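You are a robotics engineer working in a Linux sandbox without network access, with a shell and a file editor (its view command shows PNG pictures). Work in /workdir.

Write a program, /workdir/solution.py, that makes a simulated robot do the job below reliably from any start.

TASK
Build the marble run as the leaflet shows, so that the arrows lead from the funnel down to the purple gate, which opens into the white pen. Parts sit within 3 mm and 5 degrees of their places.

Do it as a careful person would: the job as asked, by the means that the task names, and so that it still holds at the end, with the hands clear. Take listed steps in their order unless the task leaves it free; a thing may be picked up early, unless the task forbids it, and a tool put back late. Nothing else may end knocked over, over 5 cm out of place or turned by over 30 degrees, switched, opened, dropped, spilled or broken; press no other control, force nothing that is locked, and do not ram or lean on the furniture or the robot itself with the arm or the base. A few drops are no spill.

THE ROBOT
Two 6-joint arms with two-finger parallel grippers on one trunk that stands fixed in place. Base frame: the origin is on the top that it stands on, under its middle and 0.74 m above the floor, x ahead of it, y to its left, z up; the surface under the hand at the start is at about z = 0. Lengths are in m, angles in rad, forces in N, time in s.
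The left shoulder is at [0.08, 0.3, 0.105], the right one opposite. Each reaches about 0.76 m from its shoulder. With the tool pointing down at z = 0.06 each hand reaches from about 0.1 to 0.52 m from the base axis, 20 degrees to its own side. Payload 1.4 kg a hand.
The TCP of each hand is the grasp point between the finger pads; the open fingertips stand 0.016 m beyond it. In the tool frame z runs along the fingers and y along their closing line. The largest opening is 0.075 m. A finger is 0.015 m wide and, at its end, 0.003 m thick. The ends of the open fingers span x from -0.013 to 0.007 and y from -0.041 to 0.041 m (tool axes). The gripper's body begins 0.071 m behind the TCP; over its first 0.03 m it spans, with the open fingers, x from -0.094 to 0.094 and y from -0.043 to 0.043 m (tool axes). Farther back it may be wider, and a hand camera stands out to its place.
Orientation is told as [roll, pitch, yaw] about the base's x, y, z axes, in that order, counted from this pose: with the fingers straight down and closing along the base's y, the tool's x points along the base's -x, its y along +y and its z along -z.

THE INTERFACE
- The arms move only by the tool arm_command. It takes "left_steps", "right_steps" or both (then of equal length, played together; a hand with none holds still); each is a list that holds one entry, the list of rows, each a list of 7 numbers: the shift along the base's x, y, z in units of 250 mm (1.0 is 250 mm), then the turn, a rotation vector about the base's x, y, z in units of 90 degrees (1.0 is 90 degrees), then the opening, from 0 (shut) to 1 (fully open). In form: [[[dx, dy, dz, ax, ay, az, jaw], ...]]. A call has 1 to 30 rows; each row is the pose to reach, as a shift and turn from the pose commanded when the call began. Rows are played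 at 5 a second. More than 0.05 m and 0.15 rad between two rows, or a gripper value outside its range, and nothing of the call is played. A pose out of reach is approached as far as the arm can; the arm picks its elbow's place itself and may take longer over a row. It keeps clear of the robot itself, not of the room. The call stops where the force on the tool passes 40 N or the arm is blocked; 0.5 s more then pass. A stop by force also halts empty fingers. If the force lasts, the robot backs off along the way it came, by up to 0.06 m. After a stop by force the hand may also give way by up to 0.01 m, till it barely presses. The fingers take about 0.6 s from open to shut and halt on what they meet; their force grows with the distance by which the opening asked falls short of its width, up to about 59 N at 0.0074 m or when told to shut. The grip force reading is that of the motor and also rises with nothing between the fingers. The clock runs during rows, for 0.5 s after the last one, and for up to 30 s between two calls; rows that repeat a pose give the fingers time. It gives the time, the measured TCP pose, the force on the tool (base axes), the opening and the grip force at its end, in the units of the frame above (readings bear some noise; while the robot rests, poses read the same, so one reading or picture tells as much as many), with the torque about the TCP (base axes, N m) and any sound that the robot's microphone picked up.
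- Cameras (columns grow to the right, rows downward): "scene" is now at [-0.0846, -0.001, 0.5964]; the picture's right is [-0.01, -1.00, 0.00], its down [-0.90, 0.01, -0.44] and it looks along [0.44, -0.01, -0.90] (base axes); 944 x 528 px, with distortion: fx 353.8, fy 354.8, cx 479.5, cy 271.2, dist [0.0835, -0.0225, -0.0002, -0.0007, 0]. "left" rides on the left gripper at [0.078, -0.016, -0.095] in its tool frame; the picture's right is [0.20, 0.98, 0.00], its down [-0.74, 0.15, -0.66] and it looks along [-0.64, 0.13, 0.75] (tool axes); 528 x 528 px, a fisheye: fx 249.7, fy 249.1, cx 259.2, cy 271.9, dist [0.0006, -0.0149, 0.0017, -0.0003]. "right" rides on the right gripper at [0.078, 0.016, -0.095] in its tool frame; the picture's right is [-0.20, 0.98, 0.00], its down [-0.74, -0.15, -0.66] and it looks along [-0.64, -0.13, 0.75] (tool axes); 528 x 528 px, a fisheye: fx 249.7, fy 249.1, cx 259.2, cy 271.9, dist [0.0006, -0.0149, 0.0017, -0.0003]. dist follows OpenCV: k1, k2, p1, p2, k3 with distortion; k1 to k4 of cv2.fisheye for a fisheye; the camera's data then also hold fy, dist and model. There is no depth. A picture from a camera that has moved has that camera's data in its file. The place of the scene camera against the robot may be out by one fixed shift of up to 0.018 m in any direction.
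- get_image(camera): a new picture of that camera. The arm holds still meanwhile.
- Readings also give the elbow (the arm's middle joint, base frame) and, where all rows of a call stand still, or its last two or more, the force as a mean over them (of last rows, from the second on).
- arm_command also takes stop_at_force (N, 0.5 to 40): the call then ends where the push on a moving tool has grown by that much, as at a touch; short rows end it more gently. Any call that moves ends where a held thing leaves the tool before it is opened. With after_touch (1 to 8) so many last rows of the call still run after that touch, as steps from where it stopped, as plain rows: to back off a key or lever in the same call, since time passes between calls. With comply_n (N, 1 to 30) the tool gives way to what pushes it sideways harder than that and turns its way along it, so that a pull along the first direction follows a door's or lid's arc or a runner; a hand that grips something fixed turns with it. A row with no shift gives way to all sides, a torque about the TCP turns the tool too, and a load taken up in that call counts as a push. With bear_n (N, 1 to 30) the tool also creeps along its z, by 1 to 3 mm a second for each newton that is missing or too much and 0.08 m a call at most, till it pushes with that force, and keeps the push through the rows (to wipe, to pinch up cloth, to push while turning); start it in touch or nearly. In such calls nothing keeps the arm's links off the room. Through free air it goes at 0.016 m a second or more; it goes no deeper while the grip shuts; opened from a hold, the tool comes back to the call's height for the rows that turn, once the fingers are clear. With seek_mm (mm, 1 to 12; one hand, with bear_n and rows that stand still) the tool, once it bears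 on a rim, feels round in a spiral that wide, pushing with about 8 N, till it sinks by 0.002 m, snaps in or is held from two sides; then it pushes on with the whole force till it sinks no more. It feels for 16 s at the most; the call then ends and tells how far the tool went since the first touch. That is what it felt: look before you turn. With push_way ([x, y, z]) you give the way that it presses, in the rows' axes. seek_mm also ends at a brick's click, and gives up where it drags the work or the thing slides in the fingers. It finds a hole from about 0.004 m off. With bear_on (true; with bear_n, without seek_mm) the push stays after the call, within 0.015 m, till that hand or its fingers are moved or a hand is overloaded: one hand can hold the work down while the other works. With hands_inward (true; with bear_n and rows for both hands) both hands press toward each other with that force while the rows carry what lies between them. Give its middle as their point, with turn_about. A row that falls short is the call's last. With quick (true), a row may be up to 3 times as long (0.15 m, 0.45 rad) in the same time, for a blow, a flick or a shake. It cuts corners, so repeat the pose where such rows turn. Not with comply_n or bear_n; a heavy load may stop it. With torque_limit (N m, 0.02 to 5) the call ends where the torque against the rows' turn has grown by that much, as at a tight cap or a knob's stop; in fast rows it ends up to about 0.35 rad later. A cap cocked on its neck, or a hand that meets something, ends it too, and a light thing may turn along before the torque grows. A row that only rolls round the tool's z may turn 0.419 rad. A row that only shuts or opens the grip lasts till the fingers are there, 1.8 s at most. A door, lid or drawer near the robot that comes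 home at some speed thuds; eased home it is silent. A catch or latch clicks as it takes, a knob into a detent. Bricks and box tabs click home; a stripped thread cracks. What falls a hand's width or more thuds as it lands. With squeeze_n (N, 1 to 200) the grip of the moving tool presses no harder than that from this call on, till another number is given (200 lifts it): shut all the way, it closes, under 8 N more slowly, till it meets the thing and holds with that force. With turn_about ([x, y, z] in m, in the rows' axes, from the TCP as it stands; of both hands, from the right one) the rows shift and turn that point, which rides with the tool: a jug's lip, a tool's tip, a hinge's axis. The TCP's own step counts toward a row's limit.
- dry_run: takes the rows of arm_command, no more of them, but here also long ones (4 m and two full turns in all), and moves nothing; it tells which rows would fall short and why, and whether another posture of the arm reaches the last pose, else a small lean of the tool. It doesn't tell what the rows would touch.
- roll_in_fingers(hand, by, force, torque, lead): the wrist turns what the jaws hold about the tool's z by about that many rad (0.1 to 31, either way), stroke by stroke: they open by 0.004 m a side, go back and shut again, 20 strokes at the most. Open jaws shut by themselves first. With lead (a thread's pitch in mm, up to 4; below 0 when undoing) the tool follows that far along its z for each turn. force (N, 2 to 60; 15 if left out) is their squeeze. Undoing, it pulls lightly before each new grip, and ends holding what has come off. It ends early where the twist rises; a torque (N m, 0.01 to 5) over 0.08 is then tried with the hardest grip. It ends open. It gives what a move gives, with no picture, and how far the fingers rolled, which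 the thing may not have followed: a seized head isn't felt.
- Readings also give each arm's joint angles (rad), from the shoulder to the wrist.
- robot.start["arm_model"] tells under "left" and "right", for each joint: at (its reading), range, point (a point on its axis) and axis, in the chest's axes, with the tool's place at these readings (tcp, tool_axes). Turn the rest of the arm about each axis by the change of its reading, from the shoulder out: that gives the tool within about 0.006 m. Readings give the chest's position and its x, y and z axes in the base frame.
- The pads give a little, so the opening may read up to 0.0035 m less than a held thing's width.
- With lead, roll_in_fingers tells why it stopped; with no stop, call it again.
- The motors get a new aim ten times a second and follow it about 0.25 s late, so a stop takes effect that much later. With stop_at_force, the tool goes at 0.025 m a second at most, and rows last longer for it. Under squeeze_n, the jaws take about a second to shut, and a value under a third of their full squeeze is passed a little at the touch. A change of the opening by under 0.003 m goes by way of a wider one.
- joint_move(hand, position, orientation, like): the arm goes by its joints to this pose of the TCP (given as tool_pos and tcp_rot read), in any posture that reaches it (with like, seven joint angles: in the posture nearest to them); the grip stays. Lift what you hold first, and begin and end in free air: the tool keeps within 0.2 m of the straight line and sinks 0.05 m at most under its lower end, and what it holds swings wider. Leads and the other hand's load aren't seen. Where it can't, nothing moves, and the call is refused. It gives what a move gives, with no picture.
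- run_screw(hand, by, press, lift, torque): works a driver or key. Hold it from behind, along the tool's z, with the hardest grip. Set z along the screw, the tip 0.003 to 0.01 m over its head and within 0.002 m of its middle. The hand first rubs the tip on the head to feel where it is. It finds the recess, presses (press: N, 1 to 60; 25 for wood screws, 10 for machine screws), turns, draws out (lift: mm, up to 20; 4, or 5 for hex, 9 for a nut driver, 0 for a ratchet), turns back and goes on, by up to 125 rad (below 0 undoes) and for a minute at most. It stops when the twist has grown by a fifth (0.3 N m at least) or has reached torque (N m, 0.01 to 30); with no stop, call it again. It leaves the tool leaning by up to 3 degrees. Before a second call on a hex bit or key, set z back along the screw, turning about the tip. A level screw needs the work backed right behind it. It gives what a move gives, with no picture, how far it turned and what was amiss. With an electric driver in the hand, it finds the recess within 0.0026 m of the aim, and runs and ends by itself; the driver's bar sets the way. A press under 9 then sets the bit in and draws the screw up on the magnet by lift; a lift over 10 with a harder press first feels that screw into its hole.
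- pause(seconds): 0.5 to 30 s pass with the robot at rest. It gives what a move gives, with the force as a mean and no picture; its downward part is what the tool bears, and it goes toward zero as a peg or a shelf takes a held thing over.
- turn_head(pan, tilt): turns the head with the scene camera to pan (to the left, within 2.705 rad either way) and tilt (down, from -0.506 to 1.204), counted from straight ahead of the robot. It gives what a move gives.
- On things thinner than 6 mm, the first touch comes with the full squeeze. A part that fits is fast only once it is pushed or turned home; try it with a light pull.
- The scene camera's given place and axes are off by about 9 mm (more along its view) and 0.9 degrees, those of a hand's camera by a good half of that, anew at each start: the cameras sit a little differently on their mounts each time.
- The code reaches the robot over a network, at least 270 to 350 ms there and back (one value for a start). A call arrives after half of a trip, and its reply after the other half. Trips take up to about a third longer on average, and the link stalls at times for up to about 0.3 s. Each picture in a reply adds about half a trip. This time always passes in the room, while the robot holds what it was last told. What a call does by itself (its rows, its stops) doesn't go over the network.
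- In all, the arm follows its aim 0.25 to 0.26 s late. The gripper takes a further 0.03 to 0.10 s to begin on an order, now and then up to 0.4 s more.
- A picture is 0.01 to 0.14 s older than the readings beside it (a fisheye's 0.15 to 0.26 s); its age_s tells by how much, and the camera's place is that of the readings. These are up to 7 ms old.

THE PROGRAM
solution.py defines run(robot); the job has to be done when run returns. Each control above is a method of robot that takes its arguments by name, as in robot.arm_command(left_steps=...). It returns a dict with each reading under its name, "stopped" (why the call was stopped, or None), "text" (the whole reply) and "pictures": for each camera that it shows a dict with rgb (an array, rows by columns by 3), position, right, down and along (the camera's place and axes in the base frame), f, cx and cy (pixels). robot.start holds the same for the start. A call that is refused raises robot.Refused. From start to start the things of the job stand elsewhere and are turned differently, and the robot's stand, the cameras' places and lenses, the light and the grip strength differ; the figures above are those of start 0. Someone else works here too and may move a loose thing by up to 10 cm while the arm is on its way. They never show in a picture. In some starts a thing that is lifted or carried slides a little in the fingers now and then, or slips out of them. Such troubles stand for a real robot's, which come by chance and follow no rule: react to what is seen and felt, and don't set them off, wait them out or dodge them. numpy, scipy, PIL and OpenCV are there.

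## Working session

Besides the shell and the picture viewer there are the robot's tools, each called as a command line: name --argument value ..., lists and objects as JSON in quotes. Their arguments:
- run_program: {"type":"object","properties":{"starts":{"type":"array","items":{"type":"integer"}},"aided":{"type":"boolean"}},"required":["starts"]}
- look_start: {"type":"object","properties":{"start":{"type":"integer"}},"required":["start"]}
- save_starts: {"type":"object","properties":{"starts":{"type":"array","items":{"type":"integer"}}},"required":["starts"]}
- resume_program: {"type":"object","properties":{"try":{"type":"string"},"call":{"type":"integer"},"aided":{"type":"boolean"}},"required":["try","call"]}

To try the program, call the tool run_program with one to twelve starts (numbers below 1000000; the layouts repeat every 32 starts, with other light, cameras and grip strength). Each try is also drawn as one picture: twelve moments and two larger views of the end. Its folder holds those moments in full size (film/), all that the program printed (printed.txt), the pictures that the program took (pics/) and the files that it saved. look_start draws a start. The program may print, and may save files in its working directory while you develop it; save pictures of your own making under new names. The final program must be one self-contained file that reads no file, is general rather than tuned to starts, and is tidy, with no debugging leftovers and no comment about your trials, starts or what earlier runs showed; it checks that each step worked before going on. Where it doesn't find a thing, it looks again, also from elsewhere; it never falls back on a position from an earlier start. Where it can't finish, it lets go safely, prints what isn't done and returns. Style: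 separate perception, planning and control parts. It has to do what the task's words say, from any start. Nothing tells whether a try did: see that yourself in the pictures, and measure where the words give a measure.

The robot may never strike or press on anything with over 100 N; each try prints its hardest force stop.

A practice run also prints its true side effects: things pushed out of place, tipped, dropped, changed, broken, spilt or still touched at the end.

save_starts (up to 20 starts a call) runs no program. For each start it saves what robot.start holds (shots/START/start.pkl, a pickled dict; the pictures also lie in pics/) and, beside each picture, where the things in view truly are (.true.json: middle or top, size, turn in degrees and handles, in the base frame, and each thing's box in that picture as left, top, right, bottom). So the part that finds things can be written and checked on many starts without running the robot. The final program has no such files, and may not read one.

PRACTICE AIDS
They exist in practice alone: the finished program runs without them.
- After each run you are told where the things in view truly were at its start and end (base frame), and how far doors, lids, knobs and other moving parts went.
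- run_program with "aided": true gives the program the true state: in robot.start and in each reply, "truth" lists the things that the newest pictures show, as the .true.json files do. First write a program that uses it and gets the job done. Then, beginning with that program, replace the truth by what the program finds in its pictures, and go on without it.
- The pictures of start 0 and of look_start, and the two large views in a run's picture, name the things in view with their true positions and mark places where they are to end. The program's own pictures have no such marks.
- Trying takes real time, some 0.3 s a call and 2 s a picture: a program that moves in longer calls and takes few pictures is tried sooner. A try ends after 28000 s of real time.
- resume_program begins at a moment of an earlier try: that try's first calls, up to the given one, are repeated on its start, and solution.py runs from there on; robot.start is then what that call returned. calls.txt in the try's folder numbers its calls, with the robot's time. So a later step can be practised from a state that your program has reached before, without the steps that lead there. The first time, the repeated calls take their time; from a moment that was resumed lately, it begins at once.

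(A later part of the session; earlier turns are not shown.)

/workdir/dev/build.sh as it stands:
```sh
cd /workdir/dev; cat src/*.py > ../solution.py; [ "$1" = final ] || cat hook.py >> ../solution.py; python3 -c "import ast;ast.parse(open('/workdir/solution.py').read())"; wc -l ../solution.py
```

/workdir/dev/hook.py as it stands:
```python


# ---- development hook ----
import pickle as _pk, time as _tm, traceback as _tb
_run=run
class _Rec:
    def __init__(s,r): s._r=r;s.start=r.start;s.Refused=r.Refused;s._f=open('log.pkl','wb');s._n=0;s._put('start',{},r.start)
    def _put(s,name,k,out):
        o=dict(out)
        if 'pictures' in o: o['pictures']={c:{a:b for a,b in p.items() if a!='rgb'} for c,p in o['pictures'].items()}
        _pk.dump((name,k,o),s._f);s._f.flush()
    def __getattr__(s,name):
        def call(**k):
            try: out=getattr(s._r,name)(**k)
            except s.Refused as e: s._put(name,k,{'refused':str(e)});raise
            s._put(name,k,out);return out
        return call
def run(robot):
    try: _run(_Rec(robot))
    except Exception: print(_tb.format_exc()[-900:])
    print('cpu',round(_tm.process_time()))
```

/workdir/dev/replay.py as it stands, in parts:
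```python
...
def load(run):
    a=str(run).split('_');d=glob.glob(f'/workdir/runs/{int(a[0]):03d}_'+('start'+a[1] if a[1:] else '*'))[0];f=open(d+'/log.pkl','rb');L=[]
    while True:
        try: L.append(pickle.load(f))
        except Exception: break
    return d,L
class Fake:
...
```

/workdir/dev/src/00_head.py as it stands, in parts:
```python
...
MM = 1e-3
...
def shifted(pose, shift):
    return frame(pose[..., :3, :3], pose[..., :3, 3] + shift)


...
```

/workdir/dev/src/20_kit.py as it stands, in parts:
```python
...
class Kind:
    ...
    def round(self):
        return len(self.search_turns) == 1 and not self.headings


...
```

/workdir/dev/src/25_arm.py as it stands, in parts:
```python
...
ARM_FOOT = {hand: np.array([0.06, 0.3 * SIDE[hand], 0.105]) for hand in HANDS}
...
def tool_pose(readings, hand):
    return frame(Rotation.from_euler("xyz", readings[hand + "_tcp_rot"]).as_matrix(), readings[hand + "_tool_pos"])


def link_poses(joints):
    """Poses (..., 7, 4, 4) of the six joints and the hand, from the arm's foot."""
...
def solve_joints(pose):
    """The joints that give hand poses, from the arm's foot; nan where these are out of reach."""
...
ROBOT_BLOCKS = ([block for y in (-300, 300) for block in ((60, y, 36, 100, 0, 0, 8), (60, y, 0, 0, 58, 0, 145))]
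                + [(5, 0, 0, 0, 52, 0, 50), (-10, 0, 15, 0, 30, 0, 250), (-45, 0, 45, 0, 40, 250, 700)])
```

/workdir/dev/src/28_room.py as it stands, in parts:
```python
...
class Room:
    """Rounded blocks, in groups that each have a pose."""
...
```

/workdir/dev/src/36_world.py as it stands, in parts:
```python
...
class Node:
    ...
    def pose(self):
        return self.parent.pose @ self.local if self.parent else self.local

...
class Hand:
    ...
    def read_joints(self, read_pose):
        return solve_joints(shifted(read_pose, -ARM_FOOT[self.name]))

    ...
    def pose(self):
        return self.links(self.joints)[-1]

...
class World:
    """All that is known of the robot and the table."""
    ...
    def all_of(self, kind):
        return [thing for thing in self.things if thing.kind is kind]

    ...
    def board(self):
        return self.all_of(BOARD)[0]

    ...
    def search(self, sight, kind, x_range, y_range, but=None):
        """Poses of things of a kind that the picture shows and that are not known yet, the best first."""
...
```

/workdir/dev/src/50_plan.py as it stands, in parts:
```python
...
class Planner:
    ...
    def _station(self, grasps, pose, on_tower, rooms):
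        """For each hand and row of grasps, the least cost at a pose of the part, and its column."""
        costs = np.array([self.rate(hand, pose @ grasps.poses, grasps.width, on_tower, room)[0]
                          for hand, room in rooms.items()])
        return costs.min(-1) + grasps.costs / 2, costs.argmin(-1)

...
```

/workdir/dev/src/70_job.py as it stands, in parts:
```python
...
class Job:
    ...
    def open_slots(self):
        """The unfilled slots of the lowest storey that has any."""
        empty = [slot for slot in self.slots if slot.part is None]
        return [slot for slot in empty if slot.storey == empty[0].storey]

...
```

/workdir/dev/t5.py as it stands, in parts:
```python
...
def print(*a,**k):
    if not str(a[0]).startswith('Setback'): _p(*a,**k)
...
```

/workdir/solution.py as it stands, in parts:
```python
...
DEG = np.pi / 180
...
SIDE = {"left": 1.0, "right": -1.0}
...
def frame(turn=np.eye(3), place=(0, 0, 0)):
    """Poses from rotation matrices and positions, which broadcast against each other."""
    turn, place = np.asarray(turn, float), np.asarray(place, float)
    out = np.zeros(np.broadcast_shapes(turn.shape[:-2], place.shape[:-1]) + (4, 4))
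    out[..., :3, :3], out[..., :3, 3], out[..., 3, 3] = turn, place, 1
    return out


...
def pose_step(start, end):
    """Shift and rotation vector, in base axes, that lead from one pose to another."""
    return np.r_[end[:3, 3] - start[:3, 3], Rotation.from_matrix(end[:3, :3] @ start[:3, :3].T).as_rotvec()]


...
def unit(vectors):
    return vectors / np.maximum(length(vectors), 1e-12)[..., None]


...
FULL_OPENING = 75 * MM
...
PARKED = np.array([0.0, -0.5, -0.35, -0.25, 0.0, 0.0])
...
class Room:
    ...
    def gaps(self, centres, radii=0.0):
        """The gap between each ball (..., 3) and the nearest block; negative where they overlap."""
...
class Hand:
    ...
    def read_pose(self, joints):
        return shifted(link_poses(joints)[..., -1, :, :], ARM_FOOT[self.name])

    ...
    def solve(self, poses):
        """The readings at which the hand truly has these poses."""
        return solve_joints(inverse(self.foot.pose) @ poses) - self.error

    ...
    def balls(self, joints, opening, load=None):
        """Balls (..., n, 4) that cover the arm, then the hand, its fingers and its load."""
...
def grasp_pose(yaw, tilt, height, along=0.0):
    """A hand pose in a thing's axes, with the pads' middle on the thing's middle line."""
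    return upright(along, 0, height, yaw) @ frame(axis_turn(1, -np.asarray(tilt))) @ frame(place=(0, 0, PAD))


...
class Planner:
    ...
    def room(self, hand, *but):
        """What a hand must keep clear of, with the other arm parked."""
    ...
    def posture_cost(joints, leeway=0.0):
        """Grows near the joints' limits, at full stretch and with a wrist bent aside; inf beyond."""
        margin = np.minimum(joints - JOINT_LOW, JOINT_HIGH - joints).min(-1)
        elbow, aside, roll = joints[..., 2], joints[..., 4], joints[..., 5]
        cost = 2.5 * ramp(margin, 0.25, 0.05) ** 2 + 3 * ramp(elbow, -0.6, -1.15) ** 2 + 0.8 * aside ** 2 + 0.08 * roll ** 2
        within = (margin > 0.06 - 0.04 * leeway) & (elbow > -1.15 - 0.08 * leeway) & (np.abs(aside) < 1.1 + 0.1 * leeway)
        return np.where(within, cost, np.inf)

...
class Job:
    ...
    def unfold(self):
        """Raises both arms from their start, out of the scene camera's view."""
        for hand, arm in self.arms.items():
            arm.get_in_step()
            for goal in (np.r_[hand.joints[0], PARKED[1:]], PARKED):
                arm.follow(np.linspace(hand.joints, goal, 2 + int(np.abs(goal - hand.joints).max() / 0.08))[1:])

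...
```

```bash
cd /workdir/dev; python3 t5.py 16_0 148 166 -d | cut -c1-220 & python3 t5.py 16_7 340 357 -q | cut -c1-420 > /tmp/b.txt; wait; cat /tmp/b.txt
```

```text
The tube is no longer where it was.
148 l set_opening/back_off 1 P [458.7  89.7  86. ] F [-0.  0.  0.] q  w73.6  
149 l back_off/let_go 5 P [440.4 100.4 138.8] F [-1. -1. -2.] q  w73.6  
150   look check_seat/seat tub:0.94/126[-6.9  1.  -0.6]150 tub:1.00/52[-6.6  0.5 -0.4]119
151 l park/withdraw 13 P [258.2 302.3 406. ] F [-0.  1.  4.] q  w73.6  
152   scene 17 
152 MOVE right blue chute [ 221.2 -308.5    0. ] -> blue chute on B-C in storey 2 tilt -30 cost 2.3
153 r set_opening/take 1 P [ 256.4 -300.4  407.3] F [-1. -1.  1.] q  w57.7  
154 r take/advance 19 P [ 225.5 -340.6   72.2] F [1. 1. 1.] q  w57.7  
155   look take/advance blu:0.82/358[-9.1  1.5 -0.6]-0 roo:0.82/41[-9.1  1.1 -0.8]173
156 r take/advance 2 P [ 225.6 -341.4   72. ] F [ 0.  2. -0.] q  w57.7  
157 r take/advance 5 P [ 220.7 -311.4   21.3] F [-0. -1.  1.] q  w57.7  
158 r set_opening/take 1 P [ 220.8 -310.3   20.2] F [-1. -1.  2.] q  w37.6  
158 SETBACK the fingers did not close on the blue chute
Setback: the fingers did not close on the blue chute.
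159 r set_opening/back_off 1 P [ 220.8 -310.3   20.2] F [ 0. -1.  1.] q  w57.7  
160 r back_off/withdraw 5 P [ 222.6 -339.3   70.5] F [-2.  2. -3.] q  w57.7  
161 r park/withdraw 19 P [ 250.6 -299.2  406. ] F [ 0. -1. -2.] q  w57.7  
162   scene 17 
162 MOVE right blue chute [ 220.9 -308.4    0. ] -> blue chute on B-C in storey 2 tilt -30 cost 2.2
163 r take/advance 19 P [ 222.6 -341.3   74.1] F [1. 1. 1.] q  w57.7  
164   look take/advance blu:0.82/354[-9.7  2.  -0.6]-0 roo:0.80/44[-9.1  1.1 -0.8]173
165 r take/advance 6 P [ 219.6 -310.    22.1] F [ 1. -1.  1.] q  w57.7  
166 r set_opening/take 1 P [ 220.  -309.3   21.6] F [ 1. -0.  1.] q  w37.6  
166 SETBACK the fingers did not close on the blue chute
Setback: the fingers did not close on the blue chute.
end 
340 r set_opening/back_off 1 P [439.1 -95.3 248.5] F [-1. -1. -1.] q [0.51, 0.2, -0.4, -0.59, 0.07, 0.14] w74.7  
341 r back_off/let_go 6 P [ 409.7 -116.8  292.4] F [ 0.  1. -1.] q [0.49, 0.16, -0.56, -0.39, 0.08, 0.15] w74.7  
342   look check_seat/seat fun:0.77/214[-5.9 -0.4 -0.1]-178 red:0.88/209[-6.3 -0.5 -0.8]-1
343 r park/withdraw 9 P [ 260.6 -301.2  383.4] F [1. 0. 2.] q [0.01, -0.51, -0.36, -0.24, -0.02, -0.0] w74.7  
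344   scene 17 
344 MOVE right roof [165.1 190.5   0. ] -> roof on C in storey 6 tilt 40 cost 0.7
345 r take/advance 23 P [155.3 150.7  67.5] F [-0.  1.  2.] q [1.43, 0.29, 0.22, -1.34, -0.09, -0.08] w74.7  
346   look take/advance roo:0.90/88[-5.6  1.2 -0.8]109 boa:1.00/4[-5.   0.2 -0. ]-1
347 SETBACK the right arm stopped short: out of reach
347 r take/advance 6 P [161.9 176.3  26.6] F [-0. -2.  0.] q [1.42, 0.44, 0.17, -1.43, -0.09, -0.07] w74.7  ["right hand out of reach, approached as far as the arm can: row 5 (row 5: the arm would meet the robot's body; short by 0.013 m and 0.0 rad)"]
Setback: the right arm stopped short: out of reach.
348 r back_off/withdraw 5 P [154.9 146.3  72.3] F [2. 3. 0.] q [1.43, 0.27, 0.23, -1.33, -0.09, -0.08] w74.7  
349 r park/withdraw 21 P [ 266.1 -297.   386. ] F [-0.  2.  3.] q [0.07, -0.52, -0.34, -0.28, -0.07, -0.03] w74.7  
351 r park/scene 2 P [ 267.8 -301.   379.5] F [ 0.  1. -3.] q [-0.01, -0.5, -0.34, -0.26, 0.0, 0.0] w74.7  
352   scene 17 
352 MOVE right roof [165.3 190.4  -0. ] -> roof on C in storey 6 tilt 40 cost 0.7
353 r take/advance 21 P [157.5 148.1  65.8] F [0. 0. 2.] q [1.43, 0.29, 0.23, -1.33, -0.08, -0.08] w74.7  
354   look take/advance roo:0.90/86[-5.5  1.2 -0.8]109 boa:0.74/30[-5.   0.3 -0. ]-1
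355 r take/advance 2 P [155.7 148.4  63.3] F [ 1. -1.  1.] q [1.43, 0.29, 0.23, -1.34, -0.08, -0.08] w74.7  
356 SETBACK the right arm stopped short: out of reach
356 r take/advance 6 P [163.5 177.7  22.1] F [-1. -4.  0.] q [1.42, 0.46, 0.16, -1.43, -0.08, -0.07] w74.7  ["right hand out of reach, approached as far as the arm can: row 5 (row 5: the arm would meet the robot's body; short by 0.009 m and 0.0 rad)"]
Setback: the right arm stopped short: out of reach.
357 r back_off/withdraw 6 P [155.9 148.6  69.1] F [0. 4. 0.] q [1.43, 0.28, 0.23, -1.33, -0.08, -0.08] w74.7  
end 
```

```bash
cd /workdir/dev; python3 - <<'EOF'
from replay import *
d,L=load('16_0')
for i in range(152,168):
    n,k,o=L[i]
    print(i,n,o.get('right_grip_width'),o.get('right_grasp_force'),o.get('time'),[ (x['centre'],x['yaw']) for x in o.get('truth',[]) if x['name']=='blue chute'])
print(L[158][2]['text'][:1500])
EOF
python3 tile.py 2>&1 | tail -1; cat tile.py
```

```text
152 get_image None None None [([0.23, -0.31, 0.025], -85.0)]
153 arm_command 0.0577 0.0 303.3 [([0.23, -0.31, 0.025], -85.0)]
154 arm_command 0.0577 0.1 307.9 [([0.23, -0.31, 0.025], -85.0)]
155 get_image None None None [([0.23, -0.31, 0.025], -85.0)]
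156 arm_command 0.0577 0.1 309.8 [([0.23, -0.31, 0.025], -85.0)]
157 arm_command 0.0577 0.0 311.7 [([0.23, -0.31, 0.025], -85.0)]
158 arm_command 0.0376 58.9 313.4 [([0.23, -0.31, 0.025], -86.0)]
159 arm_command 0.0577 0.0 314.6 [([0.23, -0.31, 0.025], -86.0)]
160 arm_command 0.0577 0.1 316.5 [([0.23, -0.31, 0.025], -86.0)]
161 arm_command 0.0577 0.1 321.1 [([0.23, -0.31, 0.025], -86.0)]
162 get_image None None None [([0.23, -0.31, 0.025], -86.0)]
163 arm_command 0.0577 0.1 326.5 [([0.23, -0.31, 0.025], -86.0)]
164 get_image None None None [([0.23, -0.31, 0.025], -86.0)]
165 arm_command 0.0577 0.2 329.2 [([0.23, -0.31, 0.025], -86.0)]
166 arm_command 0.0376 59.2 330.9 [([0.229, -0.31, 0.025], -86.0)]
167 arm_command 0.0575 0.1 332.1 [([0.229, -0.31, 0.025], -86.0)]
time: 313.4
left_tool_pos: [0.2604, 0.3004, 0.4141]
left_tcp_rot: [0.009, -1.108, -0.002]
left_force: [0.1, 1.1, 0.9]
left_mean force: [0.27, 1.06, 0.13]
left_ft_torque: [-0.03, 0.0, -0.01]
left_grip_width: 0.0736
left_grasp_force: 0.1
left_joint angles: [0.01, -0.51, 0.0, 1.218, 1.325, 1.588, 0.005]
left_elbow: [-0.0471, 0.3007, 0.3392]
right_tool_pos: [0.2266, -0.3104, 0.0237]
right_tcp_rot: [0.023, 0.529, -1.433]
right_force: [-0.8, -1.2, 1.7]
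right_mean force: [-1.13, -1.01, 1.25]
right_ft_torque: [-0.07, 0.01, -0.02]
right_grip_width: 0.0376
right_grasp_force: 58.9
right_joint angles: [-0.634, 0.11, 0.0, 2.354, 1.047, 1.183, 0.733]
right_elbow: [0.0953, -0.3275, 0.365]
right joints allow a turn about the tool's z of: [1.222, -2.967]
chest position: [-0.0001, 0.0, 0.1051]
chest axes: [[1.0, 0.0, 0.0], [0.0, 1.0, 0.0], [0.0, 0.0, 1.0]]
head pan, tilt: [0.0, 0.998]
IndexError: list index out of range
import sys,cv2,numpy as np
# tile.py size cols n...
size,cols=int(sys.argv[1]),int(sys.argv[2]);ims=[]
for n in sys.argv[3:]:
    c=n.endswith('c');n=n.rstrip('c');im=cv2.imread(n if '/' in n else f'/workdir/v/r{n}.jpg');h,w=im.shape[:2]
    if '/pics/' in n and h==w: im=im[::-1,::-1]
    if c: im=im[h//5:h*4//5,w//5:w*4//5]
    im=cv2.resize(im,(size,size*h//w),interpolation=cv2.INTER_AREA if size<im.shape[1] else cv2.INTER_CUBIC);cv2.putText(im,n.split('/')[-1],(4,18),0,.6,(0,255,255),2);ims.append(im)
H=max(i.shape[0] for i in ims);ims=[np.pad(i,((0,H-i.shape[0]),(0,0),(0,0))) for i in ims]
while len(ims)%cols: ims.append(ims[0]*0)
cv2.imwrite('/workdir/v/a.jpg',np.vstack([np.hstack(ims[i:i+cols]) for i in range(0,len(ims),cols)]))
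```

View /workdir/v/r155.jpg

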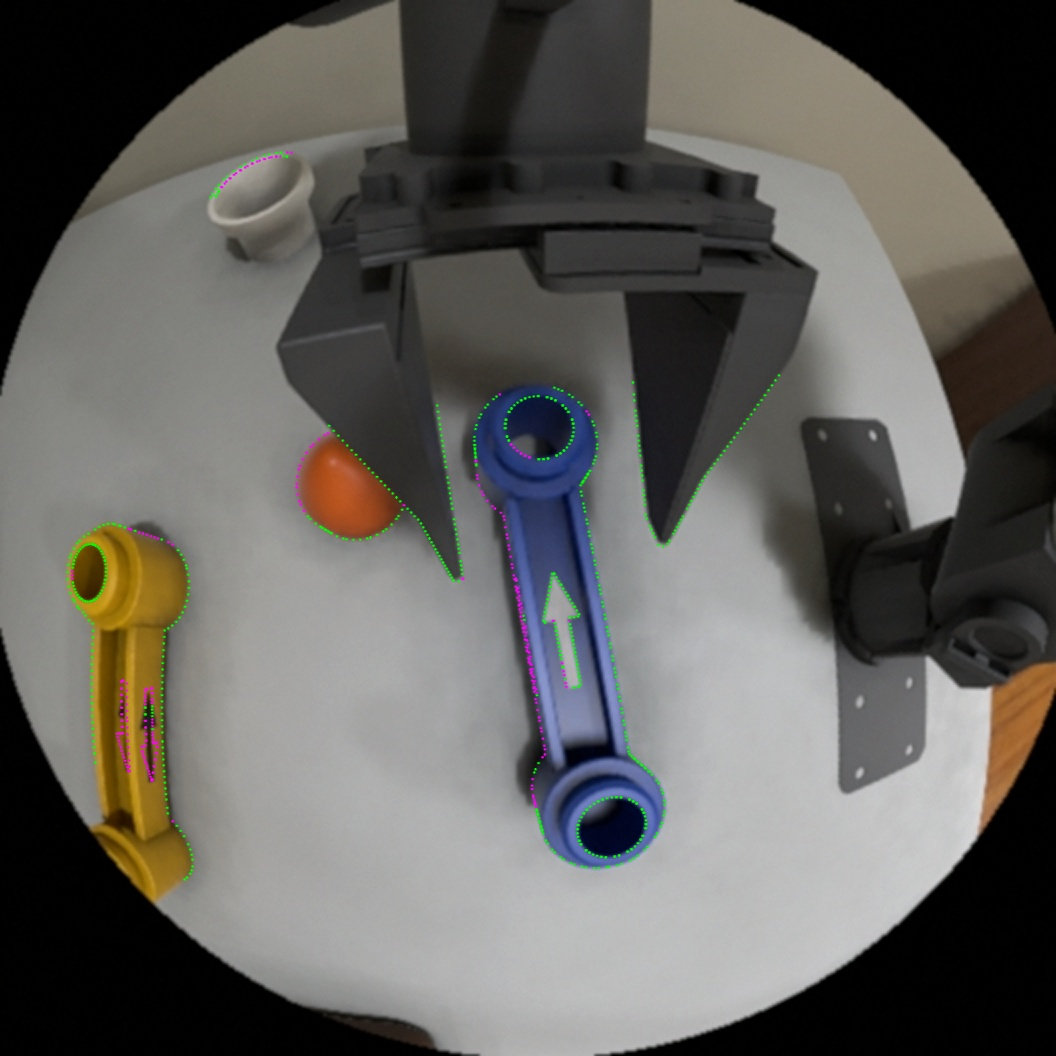

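```bash
cd /workdir/dev; python3 - <<'EOF'
from replay import *
import re
for run in('16_5','16_7'):
    d,L=load(run)
    for i,(n,k,o) in enumerate(L):
        t=[l for l in o.get('text','').split('\n') if 'reach' in l]
        if t:
            h='right' if 'right_steps' in k else 'left'
            T=tool_pose(o,h);q=solve_joints(shifted(T,-ARM_FOOT[h]));P=link_poses(q)[:,:3,3]+ARM_FOOT[h]
            print(run,i,t[0][62:260],'\n   q',q,'elbow',P[2]*1e3,'w3',P[3]*1e3,'w4',P[4]*1e3,'tcp',P[6]*1e3)
EOF
```

```text
16_5 278  5 (row 5: the arm would meet the robot's body; short by 0.007 m and 0.0 rad) 
   q [ 1.39  0.65 -0.26 -0.6   0.52  1.17] elbow [  92.4  -123.88  315.69] w3 [137.56 121.63 279.5 ] w4 [140.46 137.4  207.26] tcp [ 96.4 164.5  43.2]
16_5 287  5 (row 5: the arm would meet the robot's body; short by 0.007 m and 0.0 rad) 
   q [ 1.39  0.64 -0.25 -0.61  0.52  1.17] elbow [  92.44 -124.93  316.46] w3 [137.88 120.29 278.64] w4 [140.84 136.25 206.45] tcp [ 97.2 164.1  42.4]
16_5 295  4 (row 4: the arm would meet the robot's body; short by 0.004 m and 0.0 rad) 
   q [ 1.39  0.64 -0.26 -0.61  0.52  1.16] elbow [  92.27 -124.38  316.08] w3 [137.37 121.   278.91] w4 [140.29 136.93 206.71] tcp [ 96.2 164.3  42.7]
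16_7 347  5 (row 5: the arm would meet the robot's body; short by 0.013 m and 0.0 rad) 
   q [ 1.42  0.44  0.17 -1.43 -0.09 -0.07] elbow [  79.32 -168.42  343.6 ] w3 [113.46  64.02 251.79] w4 [121.29 117.38 201.12] tcp [145.5 205.7  55.5]
16_7 356  5 (row 5: the arm would meet the robot's body; short by 0.009 m and 0.0 rad) 
   q [ 1.42  0.46  0.16 -1.43 -0.08 -0.07] elbow [  80.42 -164.98  341.88] w3 [115.43  66.47 247.9 ] w4 [123.46 119.56 196.98] tcp [147.  207.3  50.9]
16_7 364  5 (row 5: the arm would meet the robot's body; short by 0.009 m and 0.0 rad) 
   q [ 1.42  0.46  0.16 -1.43 -0.08 -0.07] elbow [  80.37 -164.91  341.85] w3 [115.33  66.96 248.89] w4 [123.34 120.06 197.98] tcp [146.5 207.9  51.9]
16_7 374  5 (row 5: the arm would meet the robot's body; short by 0.011 m and 0.0 rad) 
   q [ 1.42  0.45  0.17 -1.43 -0.08 -0.08] elbow [  79.86 -166.37  342.59] w3 [114.31  65.48 249.41] w4 [122.22 118.69 198.6 ] tcp [145.5 206.8  52.7]
16_7 382  5 (row 5: the arm would meet the robot's body; short by 0.008 m and 0.0 rad) 
   q [ 1.42  0.46  0.16 -1.43 -0.08 -0.08] elbow [  80.55 -164.14  341.46] w3 [115.58  67.47 247.89] w4 [123.61 120.57 196.98] tcp [146.8 208.4  50.9]
16_7 390  5 (row 5: the arm would meet the robot's body; short by 0.011 m and 0.0 rad) 
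   q [ 1.42  0.45  0.17 -1.44 -0.08 -0.08] elbow [  80.42 -165.97  342.36] w3 [115.68  65.51 248.57] w4 [123.8  118.85 197.92] tcp [147.5 207.3  52.3]
16_7 398  4 (row 4: the arm would meet the robot's body; short by 0.013 m and 0.0 rad) 
   q [ 1.42  0.44  0.16 -1.42 -0.08 -0.08] elbow [  79.74 -167.84  343.3 ] w3 [114.49  64.83 252.3 ] w4 [122.44 118.05 201.49] tcp [145.2 206.3  55.6]
16_7 406  4 (row 4: the arm would meet the robot's body; short by 0.009 m and 0.0 rad) 
   q [ 1.42  0.46  0.16 -1.43 -0.08 -0.08] elbow [  80.5  -164.59  341.68] w3 [115.61  67.25 248.7 ] w4 [123.65 120.34 197.78] tcp [147.1 208.1  51.7]
```

```bash
cd /workdir/dev; python3 t5.py 16_3 0 999 -l > /tmp/s3.txt; grep -n "MOVE\|SETBACK" /tmp/s3.txt | cut -c1-150 | head -30; grep -B8 "not turned" /tmp/s3.txt | head -12|cut -c1-160; tail -8 /tmp/s3.txt | cut -c1-160
```

```text
18:28 MOVE right tube [152.3 -51.1   0. ] -> tube on B in storey 1 tilt 0 cost 0.6
26:48 MOVE right tube [ 382.  -378.9   -0. ] -> tube on A in storey 1 tilt 0 cost 0.6
34:72 MOVE right gate [ 205.2 -535.8   -0. ] -> gate on C in storey 1 tilt 0 cost 1.1
47:99 SETBACK the gate is not turned right
50:101 MOVE right gate [ 379.7 -202.6   20.5] -> gate on C in storey 1 tilt 0 cost 1.6
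75:141 MOVE right tube [188.2 117.1  -0. ] -> tube on A in storey 2 tilt 10 cost 0.0
83:163 MOVE right blue chute [ 298.1 -466.    -0. ] -> blue chute on B-C in storey 2 tilt 0 cost 0.5
102:201 MOVE right tube [ 437.3 -482.4   -0. ] -> tube on C in storey 3 tilt 20 cost 0.0
110:224 MOVE left green chute [388.7  77.9   0. ] -> [160. 160.   0.] tilt 0 cost 3.6
116:243 MOVE right green chute [159.6 160.9  -0. ] -> green chute on A-B in storey 3 tilt 20 cost 0.1
130:279 MOVE right yellow chute [ 250.8 -695.4   -0. ] -> yellow chute on C-A in storey 4 tilt 20 cost 0.1
138:304 MOVE left tube [378.7 318.8  -0. ] -> tube on B in storey 4 tilt 30 cost 0.1
155:337 MOVE right tube [501.7  94.4  -0. ] -> tube on A in storey 5 tilt 40 cost 0.9
164:364 MOVE right red chute [300.7 119.1   0. ] -> [280.  40.  -0.] tilt 20 cost 5.2
170:385 MOVE left red chute [278.8  38.5  -0. ] -> red chute on B-C in storey 5 tilt 40 cost 1.8
179:410 MOVE right roof [ 370.4 -653.9    0. ] -> roof on C in storey 6 tilt 40 cost 0.6
187:434 MOVE left roof [463.3 251.1   0. ] -> [440.  80.   0.] tilt 10 cost 4.2
193:454 MOVE right roof [438.7  80.5   0. ] -> roof on A in storey 6 tilt 40 cost 1.0
201:478 SETBACK no way to go on with the funnel on B in storey 6
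204:479 SETBACK no way to go on with the funnel on B in storey 6
207:480 SETBACK no way to go on with the funnel on B in storey 6
210:481 SETBACK no way to go on with the funnel on B in storey 6
213:482 SETBACK no way to go on with the funnel on B in storey 6
216:483 SETBACK no way to go on with the funnel on B in storey 6
219:484 SETBACK no way to go on with the funnel on B in storey 6
89   look lower_on/seat gat:0.59/170[-7.2 -2.  -0.6]-15 boa:0.63/181[-8.1 -1.6 -0. ]-0
93   look check_seat/seat gat:0.87/175[-7.4 -2.4  0.1]-15 boa:0.78/239[-8.3 -1.7 -0. ]-0
95   look look_at/inspect gat:0.95/170[-7.5 -2.3 -0.8]-15 boa:0.95/139[-8.3 -1.7 -0. ]-0
95   look inspect/check_seat gat:0.97/172[-8.4 -2.2 -0.9]-0 boa:0.95/139[-8.3 -1.6 -0. ]-0
97   look look_at/inspect gat:0.91/162[-8.4 -2.2 -1. ]-0 boa:0.92/141[-8.3 -1.7 -0. ]-0
97   look inspect/check_seat gat:0.90/162[-8.4 -2.2 -1. ]-0 boa:0.91/145[-8.4 -1.7 -0. ]-0
99   look look_at/inspect gat:0.91/166[-8.4 -2.  -1. ]0 boa:0.79/231[-8.4 -1.5 -0. ]-0
99   look inspect/check_seat gat:0.92/165[-8.5 -2.  -0.9]0 boa:0.80/229[-8.4 -1.4 -0. ]-0
99 SETBACK the gate is not turned right
Setback: the gate is not turned right.
Setback: no way to go on with the funnel on B in storey 6.
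483   scene 17 
483 SETBACK no way to go on with the funnel on B in storey 6
Setback: no way to go on with the funnel on B in storey 6.
484   scene 17 
484 SETBACK no way to go on with the funnel on B in storey 6
Setback: no way to go on with the funnel on B in storey 6.
Not done: funnel on B in storey 6
```

```bash
cd /workdir/dev; cat > exp_body.py <<'EOF'

def run(robot):
    import pickle
    job=Job(robot);job.unfold();w=job.world;rng=np.random.default_rng(1);out=[]
    w.table_y=(-2,2)
    for hand,arm in job.arms.items():
        S=SIDE[hand.name];room=job.planner.room(hand);n=0
        def gap(q):
            b=hand.balls(q,FULL_OPENING);return room.gaps(b[...,:3],b[...,3]).min(-1)
        while n<(170 if S<0 else 60):
            mode=rng.integers(3)
            p=[rng.uniform(0,.3),S*rng.uniform(-.32,.25),rng.uniform(.02,.28)]
            T=frame(place=p)@grasp_pose(rng.uniform(-np.pi,np.pi),rng.uniform(-30,60)*DEG,0.)
            q=hand.solve(T)
            if not np.isfinite(job.planner.posture_cost(q)): continue
            if gap(q)>0: continue
            if mode==0: q0=q*[0,1,1,1,1,1]+[-S*.5*(abs(q[0])>.9),0,0,0,0,0];line=np.linspace(q0,q,200)
            else:
                d=np.array([.15,0,0]) if mode==1 else unit(np.r_[rng.uniform(0,1),rng.uniform(-1,1),rng.uniform(0,1)])*.15
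                line=hand.solve(np.array([shifted(T,d*s) for s in np.linspace(1,0,200)]))
            if not np.isfinite(job.planner.posture_cost(line,1)).all(): continue
            g=gap(line)
            if g[0]<.055: continue
            a=np.argmax(g<.055);b=np.argmax(g<-.01) if (g<-.01).any() else 199
            fine=line[np.linspace(a,b,22).astype(int)]
            mid=np.r_[fine[0,0]*.6,(PARKED[1:]+fine[0,1:])/2]
            lead=np.r_[np.linspace(PARKED,mid,5)[1:],np.linspace(mid,fine[0],6)[1:-1]]
            if gap(lead).min()<.04: continue
            qs=np.r_[lead,fine]
            rows=[[*(pose_step(arm.aimed,P)/np.repeat([.25,np.pi/2],3)).tolist(),1.0] for P in hand.read_pose(qs)]
            try: t=robot.dry_run(**{hand.name+'_steps':[rows]})['text']
            except robot.Refused as e: t='REFUSED '+str(e)
            out.append((hand.name,qs,t));n+=1
            if len(out)<3: print(t[:600])
    pickle.dump(out,open('body.pkl','wb'))
EOF
cat src/*.py exp_body.py > ../solution.py
```

```text
(no output)
```

run_program --starts '[7]' --aided true

```text
start 7: the program ran to its end; ended at 87 s after 236 calls; force stops 0; side effects: none; picture: runs/017_start7/film.png
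truly, at the start (base frame, m): marble run board middle [0.382, -0.044, 0.016], turned -82.0 degrees; purple gate middle [0.208, -0.395, 0.025], turned 46.0 degrees; blue chute middle [0.396, -0.297, 0.025], turned -86.0 degrees; green chute middle [0.451, 0.256, 0.025], turned 12.0 degrees; yellow chute middle [0.18, -0.151, 0.025], turned 108.0 degrees; red chute middle [0.409, 0.467, 0.025], turned 176.0 degrees; tower tube middle [0.218, 0.048, 0.025], turned -34.0 degrees; tower tube middle [0.404, 0.376, 0.025], turned 42.0 degrees; tower tube middle [0.24, 0.302, 0.025], turned -162.0 degrees; tower tube middle [0.263, 0.445, 0.025], turned -79.0 degrees; tower tube middle [0.301, -0.449, 0.025], turned 98.0 degrees; tower tube middle [0.313, -0.299, 0.025], turned -138.0 degrees; marble funnel middle [0.458, -0.578, 0.021], turned 178.0 degrees; tower roof middle [0.171, 0.189, 0.021], turned -109.0 degrees; tower roof middle [0.536, -0.475, 0.021], turned 89.0 degrees; marble middle [0.629, -0.38, 0.012], turned -90.0 degrees
truly, at the end (base frame, m): marble run board middle [0.382, -0.044, 0.016], turned -82.0 degrees; purple gate middle [0.208, -0.395, 0.025], turned 46.0 degrees; blue chute middle [0.396, -0.297, 0.025], turned -86.0 degrees; green chute middle [0.451, 0.256, 0.025], turned 12.0 degrees; yellow chute middle [0.18, -0.151, 0.025], turned 108.0 degrees; red chute middle [0.409, 0.467, 0.025], turned 176.0 degrees; tower tube middle [0.218, 0.048, 0.025], turned -34.0 degrees; tower tube middle [0.404, 0.376, 0.025], turned 42.0 degrees; tower tube middle [0.24, 0.302, 0.025], turned -162.0 degrees; tower tube middle [0.263, 0.445, 0.025], turned -79.0 degrees; tower tube middle [0.301, -0.449, 0.025], turned 98.0 degrees; tower tube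 middle [0.313, -0.299, 0.025], turned -138.0 degrees; marble funnel middle [0.458, -0.578, 0.021], turned 178.0 degrees; tower roof middle [0.171, 0.189, 0.021], turned -109.0 degrees; tower roof middle [0.536, -0.475, 0.021], turned 89.0 degrees
every row is in reach
every row is in reach
```

```bash
cd /workdir/dev; bash build.sh >/dev/null; cat > t_body.py <<'EOF'
from lib import *
import re
D=pickle.load(open('/workdir/runs/017_start7/body.pkl','rb'))
print(Counter(re.sub(r'[0-9.]+','#',t)[:170] for _,_,t in D).most_common(8))
st=pickle.load(open('/workdir/shots/7/start.pkl','rb'));w=World(st);p=Planner(w)
R=[]
for name,qs,t in D:
    m=re.search(r'row (\d+): ([a-z\' ]+)',t) or re.search(r'rows? (\d+)()',t)
    if not m: continue
    k=int(m.group(1))-1;h=w.hands[name];b=h.balls(qs[k],FULL_OPENING)
    G=np.array([Room([([bl],np.eye(4))]).gaps(b[:,:3],b[:,3]) for bl in ROBOT_BLOCKS]);i,j=np.unravel_index(G.argmin(),G.shape)
    R.append((i,j,G.min()/MM,name[0],k,m.group(2)[-22:],b[j,:3]/MM))
R.sort(key=lambda r:r[:3])
for key,g in itertools.groupby(R,key=lambda r:(r[0],r[1],r[5])):
    g=list(g);print(key,[int(x[2]) for x in g],g[-1][6].round())
print(len(D),len(R))
EOF
python3 t_body.py | cut -c1-900
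```

```text
[('every row is in reach', 166), ("right hand would fall short: row #, #, #, # (row #: the arm would meet the robot's body; short by # m and # rad; no clear posture reaches the last pose from here; it does", 7), ("right hand would fall short: row # (row #: the arm would meet the robot's body; short by # m and # rad; no clear posture reaches the last pose from here; it does with the", 7), ("right hand would fall short: row #, # (row #: the arm would meet the robot's body; short by # m and # rad; no clear posture reaches the last pose from here)", 6), ("right hand would fall short: row #, #, # (row #: the arm would meet the robot's body; short by # m and # rad; no clear posture reaches the last pose from here)", 4), ("right hand would fall short: row # (row #: the arm would meet the robot's body; short by # m and # rad; another posture of the arm reaches the last pose)", 4), ("left hand wo
(np.int64(1), np.int64(5), " meet the robot's body") [0] [  55. -220.  141.]
(np.int64(1), np.int64(11), " meet the robot's body") [16] [ 151. -327.  152.]
(np.int64(1), np.int64(18), " meet the robot's body") [-10, 0, 2] [ 123. -268.  170.]
(np.int64(1), np.int64(27), " meet the robot's body") [-3] [  98. -245.  138.]
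(np.int64(1), np.int64(35), " meet the robot's body") [-3] [ 119. -280.  139.]
(np.int64(1), np.int64(38), " meet the robot's body") [10] [ 125. -253.  112.]
(np.int64(3), np.int64(7), " meet the robot's body") [7] [126. 243. 142.]
(np.int64(3), np.int64(18), 'uld meet the other arm') [-5] [ 77. 263. 165.]
(np.int64(3), np.int64(18), " meet the robot's body") [2] [129. 281. 169.]
(np.int64(3), np.int64(19), 'uld meet the other arm') [-4] [103. 277. 144.]
(np.int64(3), np.int64(20), 'uld meet the other arm') [2] [111. 263.  90.]
(np.int64(3), np.int64(20), " meet the robot's body") [11] [103. 242.  58.]
(np.int64(3), np.int64(27), 'uld meet the other arm') [-4, 9] [136. 276. 103.]
(np.int64(3), np.int64(28), 'uld meet the other arm') [-4] [111. 260. 145.]
(np.int64(3), np.int64(37), " meet the robot's body") [15, 28] [ 91. 206.  94.]
(np.int64(4), np.int64(19), " meet the robot's body") [-9, -5, -5] [52.  7. 48.]
(np.int64(4), np.int64(20), " meet the robot's body") [-8, -7, -4] [ 50. -20.  49.]
(np.int64(4), np.int64(21), " meet the robot's body") [-7] [ 46. -27.  44.]
(np.int64(4), np.int64(22), " meet the robot's body") [-7] [ 50. -17.  36.]
(np.int64(4), np.int64(23), " meet the robot's body") [-5] [51. 22. 47.]
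(np.int64(4), np.int64(24), " meet the robot's body") [-6] [54. 10. 48.]
(np.int64(4), np.int64(25), " meet the robot's body") [-7, -2, -1] [ 33. -42.  56.]
(np.int64(4), np.int64(26), " meet the robot's body") [5] [ 64. -23.  54.]
(np.int64(4), np.int64(30), " meet the robot's body") [-4, -2] [42. 38. 43.]
(np.int64(5), np.int64(3), 'uld meet the other arm') [8] [ 96.  37. 201.]
(np.int64(5), np.int64(7), " meet the robot's body") [-10, -9] [ 46.  -9. 145.]
(np.int64(5), np.int64(11), " meet the robot's body") [-11, -5, 11] [ 66.  11. 190.]
(np.int64(5), np.int64(11), 'joint ') [53] [109.  -9. 153.]
(np.int64(5), np.int64(13), " meet the robot's body") [-11, -10, -7, 24] [ 53.  58. 182.]
(np.int64(5), np.int64(18), " meet the robot's body") [-10] [ 13. -44.  85.]
(np.int64(5), np.int64(22), " meet the robot's body") [-6] [32. -6. 77.]
(np.int64(5), np.int64(26), " meet the robot's body") [-7] [ 29.  17. 132.]
(np.int64(5), np.int64(27), " meet the robot's body") [-2] [ 29. -31. 120.]
(np.int64(5), np.int64(28), " meet the robot's body") [-11] [ 34.  -7. 104.]
(np.int64(5), np.int64(38), " meet the robot's body") [-1] [ 28.  33. 103.]
(np.int64(6), np.int64(0), 'joint ') [-4, -1] [ 61. -53. 377.]
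(np.int64(6), np.int64(1), " meet the robot's body") [0, 8, 12] [ 92.   3. 302.]
(np.int64(6), np.int64(2), 'uld meet the other arm') [-12] [ 82. -10. 320.]
(np.int64(6), np.int64(2), " meet the robot's body") [-3] [ 91.  11. 321.]
(np.int64(6), np.int64(2), 'uld meet the other arm') [-2, -2] [ 74. -55. 359.]
(np.int64(6), np.int64(2), 'joint ') [5] [ 99.  18. 326.]
(np.int64(6), np.int64(2), " meet the robot's body") [53] [126. -79. 365.]
(np.int64(6), np.int64(3), 'joint ') [53] [138. -67. 242.]
230 64
```

```bash
cd /workdir/dev; python3 - <<'EOF'
from replay import *
st=pickle.load(open('/workdir/shots/7/start.pkl','rb'));w=World(st)
for run,i in(('16_5',278),('16_7',347),('16_7',346-1),('16_7',356)):
    d,L=load(run);o=L[i][2];h=w.hands['right'];q=h.read_joints(tool_pose(o,'right'))
    b=h.balls(q,FULL_OPENING)
    G=np.array([Room([([bl],np.eye(4))]).gaps(b[:,:3],b[:,3]) for bl in ROBOT_BLOCKS])
    print(o['right_tool_pos'],o['right_joint angles'],o['right_elbow'],q,h.read_pose(q)[:3,3]);print('  ',G.min(1)/MM,G.argmin(1))
EOF
```

```text
[0.0964, 0.1645, 0.0432] [1.389, 0.644, 0.0, 1.312, 0.965, 1.047, -1.164] [0.0905, -0.1248, 0.3172] [ 1.39  0.65 -0.26 -0.6   0.52  1.17] [0.1  0.16 0.04]
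   [60.   60.   25.28 31.92 60.   52.68 18.39] [ 0  0 29 11  0  2  2]
[0.1455, 0.2057, 0.0555] [1.426, 0.443, 0.0, 1.742, 0.14, 1.658, 0.075] [0.0784, -0.1662, 0.3465] [ 1.42  0.44  0.17 -1.43 -0.09 -0.07] [0.15 0.21 0.06]
   [60.   60.   34.86 27.22 44.29 40.29 22.01] [ 0  0 19 20 18  1  2]
[0.1374, 0.1787, 0.0944] [1.433, 0.291, 0.0, 1.794, 0.234, 1.662, 0.086] [0.0725, -0.2054, 0.3572] [ 1.43  0.29  0.22 -1.34 -0.09 -0.08] [0.14 0.18 0.09]
   [60.   60.   60.   46.94 44.11 41.66 22.11] [ 0  0  0 20 18 18  1]
[0.147, 0.2073, 0.0509] [1.421, 0.457, 0.0, 1.735, 0.138, 1.651, 0.073] [0.0797, -0.1644, 0.3393] [ 1.42  0.46  0.16 -1.43 -0.08 -0.07] [0.15 0.21 0.05]
   [60.   60.   31.21 26.83 45.91 40.25 21.33] [ 0  0 19 20 18  1  2]
```

```bash
cd /workdir/dev; cat >> t_body.py <<'EOF'
print('-----')
OK=[];BAD=[]
for name,qs,t in D:
    m=re.search(r'row (\d+): ([a-z\' ]+)',t);k=int(m.group(1))-1 if m else len(qs);h=w.hands[name]
    if m and 'joint' in m.group(2): qs=qs[:k];m=None
    if name=='left': continue
    OK+=list(qs[8:k]);BAD+=[qs[k]] if m and k>=9 else []
h=w.hands['right']
for run,q in(('5',[1.39,0.65,-0.26,-0.6,0.52,1.17]),('7',[1.42,0.44,0.17,-1.43,-0.09,-0.07])): BAD.append(np.array(q))
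OK=np.array(OK);BAD=np.array(BAD)
def feats(Q):
    b=h.balls(Q,FULL_OPENING);return np.stack([Room([([bl],np.eye(4))]).gaps(b[...,:3],b[...,3]) for bl in ROBOT_BLOCKS],1)/MM
A,B=feats(OK),feats(BAD);lo=A.min(0)
for f,q in zip(B,BAD):
    d=f-lo;i,j=np.unravel_index(d.argmin(),d.shape)
    if f.min()>6: print('gap',f.min().round(),'most novel',i,j,f[i,j].round(),'ok-min',lo[i,j].round(),q)
print(lo[6,:5],lo[5,:5],lo[3].round())
EOF
python3 t_body.py | sed -n '/-----/,$p' | cut -c1-300
```

```text
-----
gap 12.0 most novel 0 0 60.0 ok-min 60.0 [ 1.47  0.43  0.12 -0.58 -0.27  1.68]
gap 9.0 most novel 4 9 48.0 ok-min 51.0 [ 1.48  0.36  0.36 -0.51 -0.29  0.95]
gap 11.0 most novel 1 8 21.0 ok-min 24.0 [ 0.17 -0.45  0.93 -0.3   0.4  -1.15]
gap 11.0 most novel 2 19 41.0 ok-min 42.0 [ 1.3   0.55  0.06 -1.5   0.48  0.36]
gap 11.0 most novel 0 0 60.0 ok-min 60.0 [ 1.35  0.1   0.3  -0.32  0.34  1.8 ]
gap 9.0 most novel 3 16 48.0 ok-min 52.0 [ 1.4   1.09 -1.09 -0.47 -0.3  -0.54]
gap 17.0 most novel 1 11 17.0 ok-min 20.0 [-0.42 -0.63  0.9  -0.33  0.5  -1.69]
gap 18.0 most novel 2 30 23.0 ok-min 41.0 [ 1.39  0.65 -0.26 -0.6   0.52  1.17]
gap 23.0 most novel 2 22 53.0 ok-min 58.0 [ 1.42  0.44  0.17 -1.43 -0.09 -0.07]
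[-12.36 -12.17 -12.34   9.56  60.  ] [-6.83 21.38  5.28 20.58 60.  ] [ 60.  60.  60.  60.  60.  47.  40.  16.  30.  47.  24.  22.  32.  21.  43.  55.  52.  24. -11.  -4.   2.   2.   9.  10.  11.   5.   6.   2.  -1.  14.  10.  15.  10.
  17.  12.  18.  24.  28.  27.]
```

```bash
cd /workdir/dev; cat > t6.py <<'EOF'
"""t6.py RUN at: dumps the job's state at a call"""
from replay import *
def state(run,at):
    r=Fake(run);job=Job(r);nm=Planner.next_move
    def nm2(self,slots):
        if r.i>=at: raise End
        return nm(self,slots)
    Planner.next_move=nm2
    try: job.run()
    except End: pass
    Planner.next_move=nm
    return job
if __name__=='__main__':
    job=state(sys.argv[1],int(sys.argv[2]));w=job.world;p=job.planner
    print(w.table_y)
    for slot in job.open_slots():
        for t in w.all_of(slot.kind):
            if t.parent: continue
            print(slot,t.pose[:3,3]/MM)
            rooms={h:p.room(h,t) for h in w.hands.values()}
            for g in p.grasps[t.kind]:
                print('take',p._station(g,t.pose,False,rooms)[0][:,:10]);print('slot',p._station(g,w.board.pose@slot.on_board,True,rooms)[0][:,:10])
EOF
python3 t6.py 16_3 478
```

```text
Setback: the gate is not turned right.
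(np.float64(-0.8279999999999998), np.float64(0.6520000000000015))
funnel on B in storey 6 [ 388.57 -120.49    0.  ]
take [[inf inf inf inf inf inf inf inf inf inf]
 [inf inf inf inf inf inf inf inf inf inf]]
slot [[ inf  inf  inf  inf  inf  inf  inf 1.32 0.28 0.46]
 [ inf  inf  inf  inf  inf  inf 1.71 0.15 0.29 0.48]]
take [[inf inf inf inf inf inf inf inf inf inf]
 [inf inf inf inf inf inf inf inf inf inf]]
slot [[ inf  inf  inf  inf  inf  inf  inf 3.75 1.78 1.96]
 [ inf  inf  inf  inf  inf  inf 3.51 1.65 1.79 1.98]]
```

```bash
cd /workdir/dev; python3 replay.py 16_3 8 92 -d | grep -i "gat" | cut -c1-200
```

```text
18 r look_at gat:0.86[-7.3  2.5 -0.6]129 blu:0.97[-11.3  -1.9  -0.6]-0 | n 4 err [-11.3  -1.   -0.6] 
   heading gate 3 False 7.0
18 r advance gat:0.94[-12.9  -0.5  -0.6]-1 blu:0.97[-11.3  -1.9  -0.6]-0 | n 4 err [-12.6  -1.7  -0.6] 
20 r look_at gat:0.89[-12.5  -0.7  -0.6]-1 blu:0.84[-10.8  -2.1  -0.6]-1 | n 6 err [-10.3  -1.3  -0.6] 
   heading gate 16 False 1.2
20 r advance gat:0.91[-12.5  -0.7  -0.6]-1 blu:0.82[-10.6  -2.1  -0.6]-1 | n 6 err [-10.2  -1.3  -0.6] 
22 r look_at gat:0.81[-12.   -0.6  -0.6]-1 blu:0.90[-10.1  -2.   -0.6]-0 | n 3 err [-11.7  -1.3  -0.6] 
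   heading gate 14 False 6.2
22 r advance gat:0.78[-12.2   4.9  -0.6]-101 blu:0.90[-10.1  -2.   -0.6]-0 | n 3 err [-11.7   0.6  -0.6] 
24 r look_at gat:0.80[-12.3   4.7  -0.6]-101 blu:0.93[-10.2  -2.1  -0.6]-0 | n 6 err [-11.4  -1.1  -0.6] 
   heading gate 8 False 8.6
24 r advance gat:0.82[-12.1  -0.7  -0.6]-2 blu:0.93[-10.2  -2.1  -0.6]-0 | n 6 err [-11.4  -2.   -0.6] 
26 r look_at gat:0.84[-11.8  -0.8  -0.6]-2 blu:0.85[-10.1  -1.9  -0.6]-0 | n 4 err [-11.7  -1.6  -0.6] 
   heading gate 3 False 6.4
26 r advance gat:0.82[-12.6   0.1  -0.6]-23 blu:0.85[-10.   -1.9  -0.6]-0 | n 4 err [-11.8  -1.3  -0.6] 
74 r take gat:0.89[-12.4   0.2  -0.6]-14 blu:0.99[-10.3  -1.8  -0.6]-0 | n 4 err [-11.8  -1.2  -0.6] 
80 r take gat:0.83[-11.5   0.3   0. ]-15 blu:0.98[-10.3  -1.8  -0.6]-0 | n 4 err [-11.6  -1.1  -0.5] 
83 r bring gat:0.69[-7.2 -1.9  0.5]-14 boa:0.61[-8.2 -1.6 -0. ]-0 | n 6 err [-7.6 -1.3 -0.3] weak fun:0.21
85 r lower_on gat:0.65[-6.9 -2.1  0.2]-16 boa:0.63[-8.1 -1.6 -0. ]-0 | n 6 err [-7.5 -1.4 -0.3] weak fun:0.21
89 r lower_on gat:0.59[-7.2 -2.  -0.6]-15 boa:0.63[-8.1 -1.6 -0. ]-0 | n 6 err [-7.6 -1.4 -0.5] weak fun:0.10
```

```bash
cd /workdir/dev; python3 tile.py 420 3 18c 20c 22c 24c 26c 74c
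```

```text
(no output)
```

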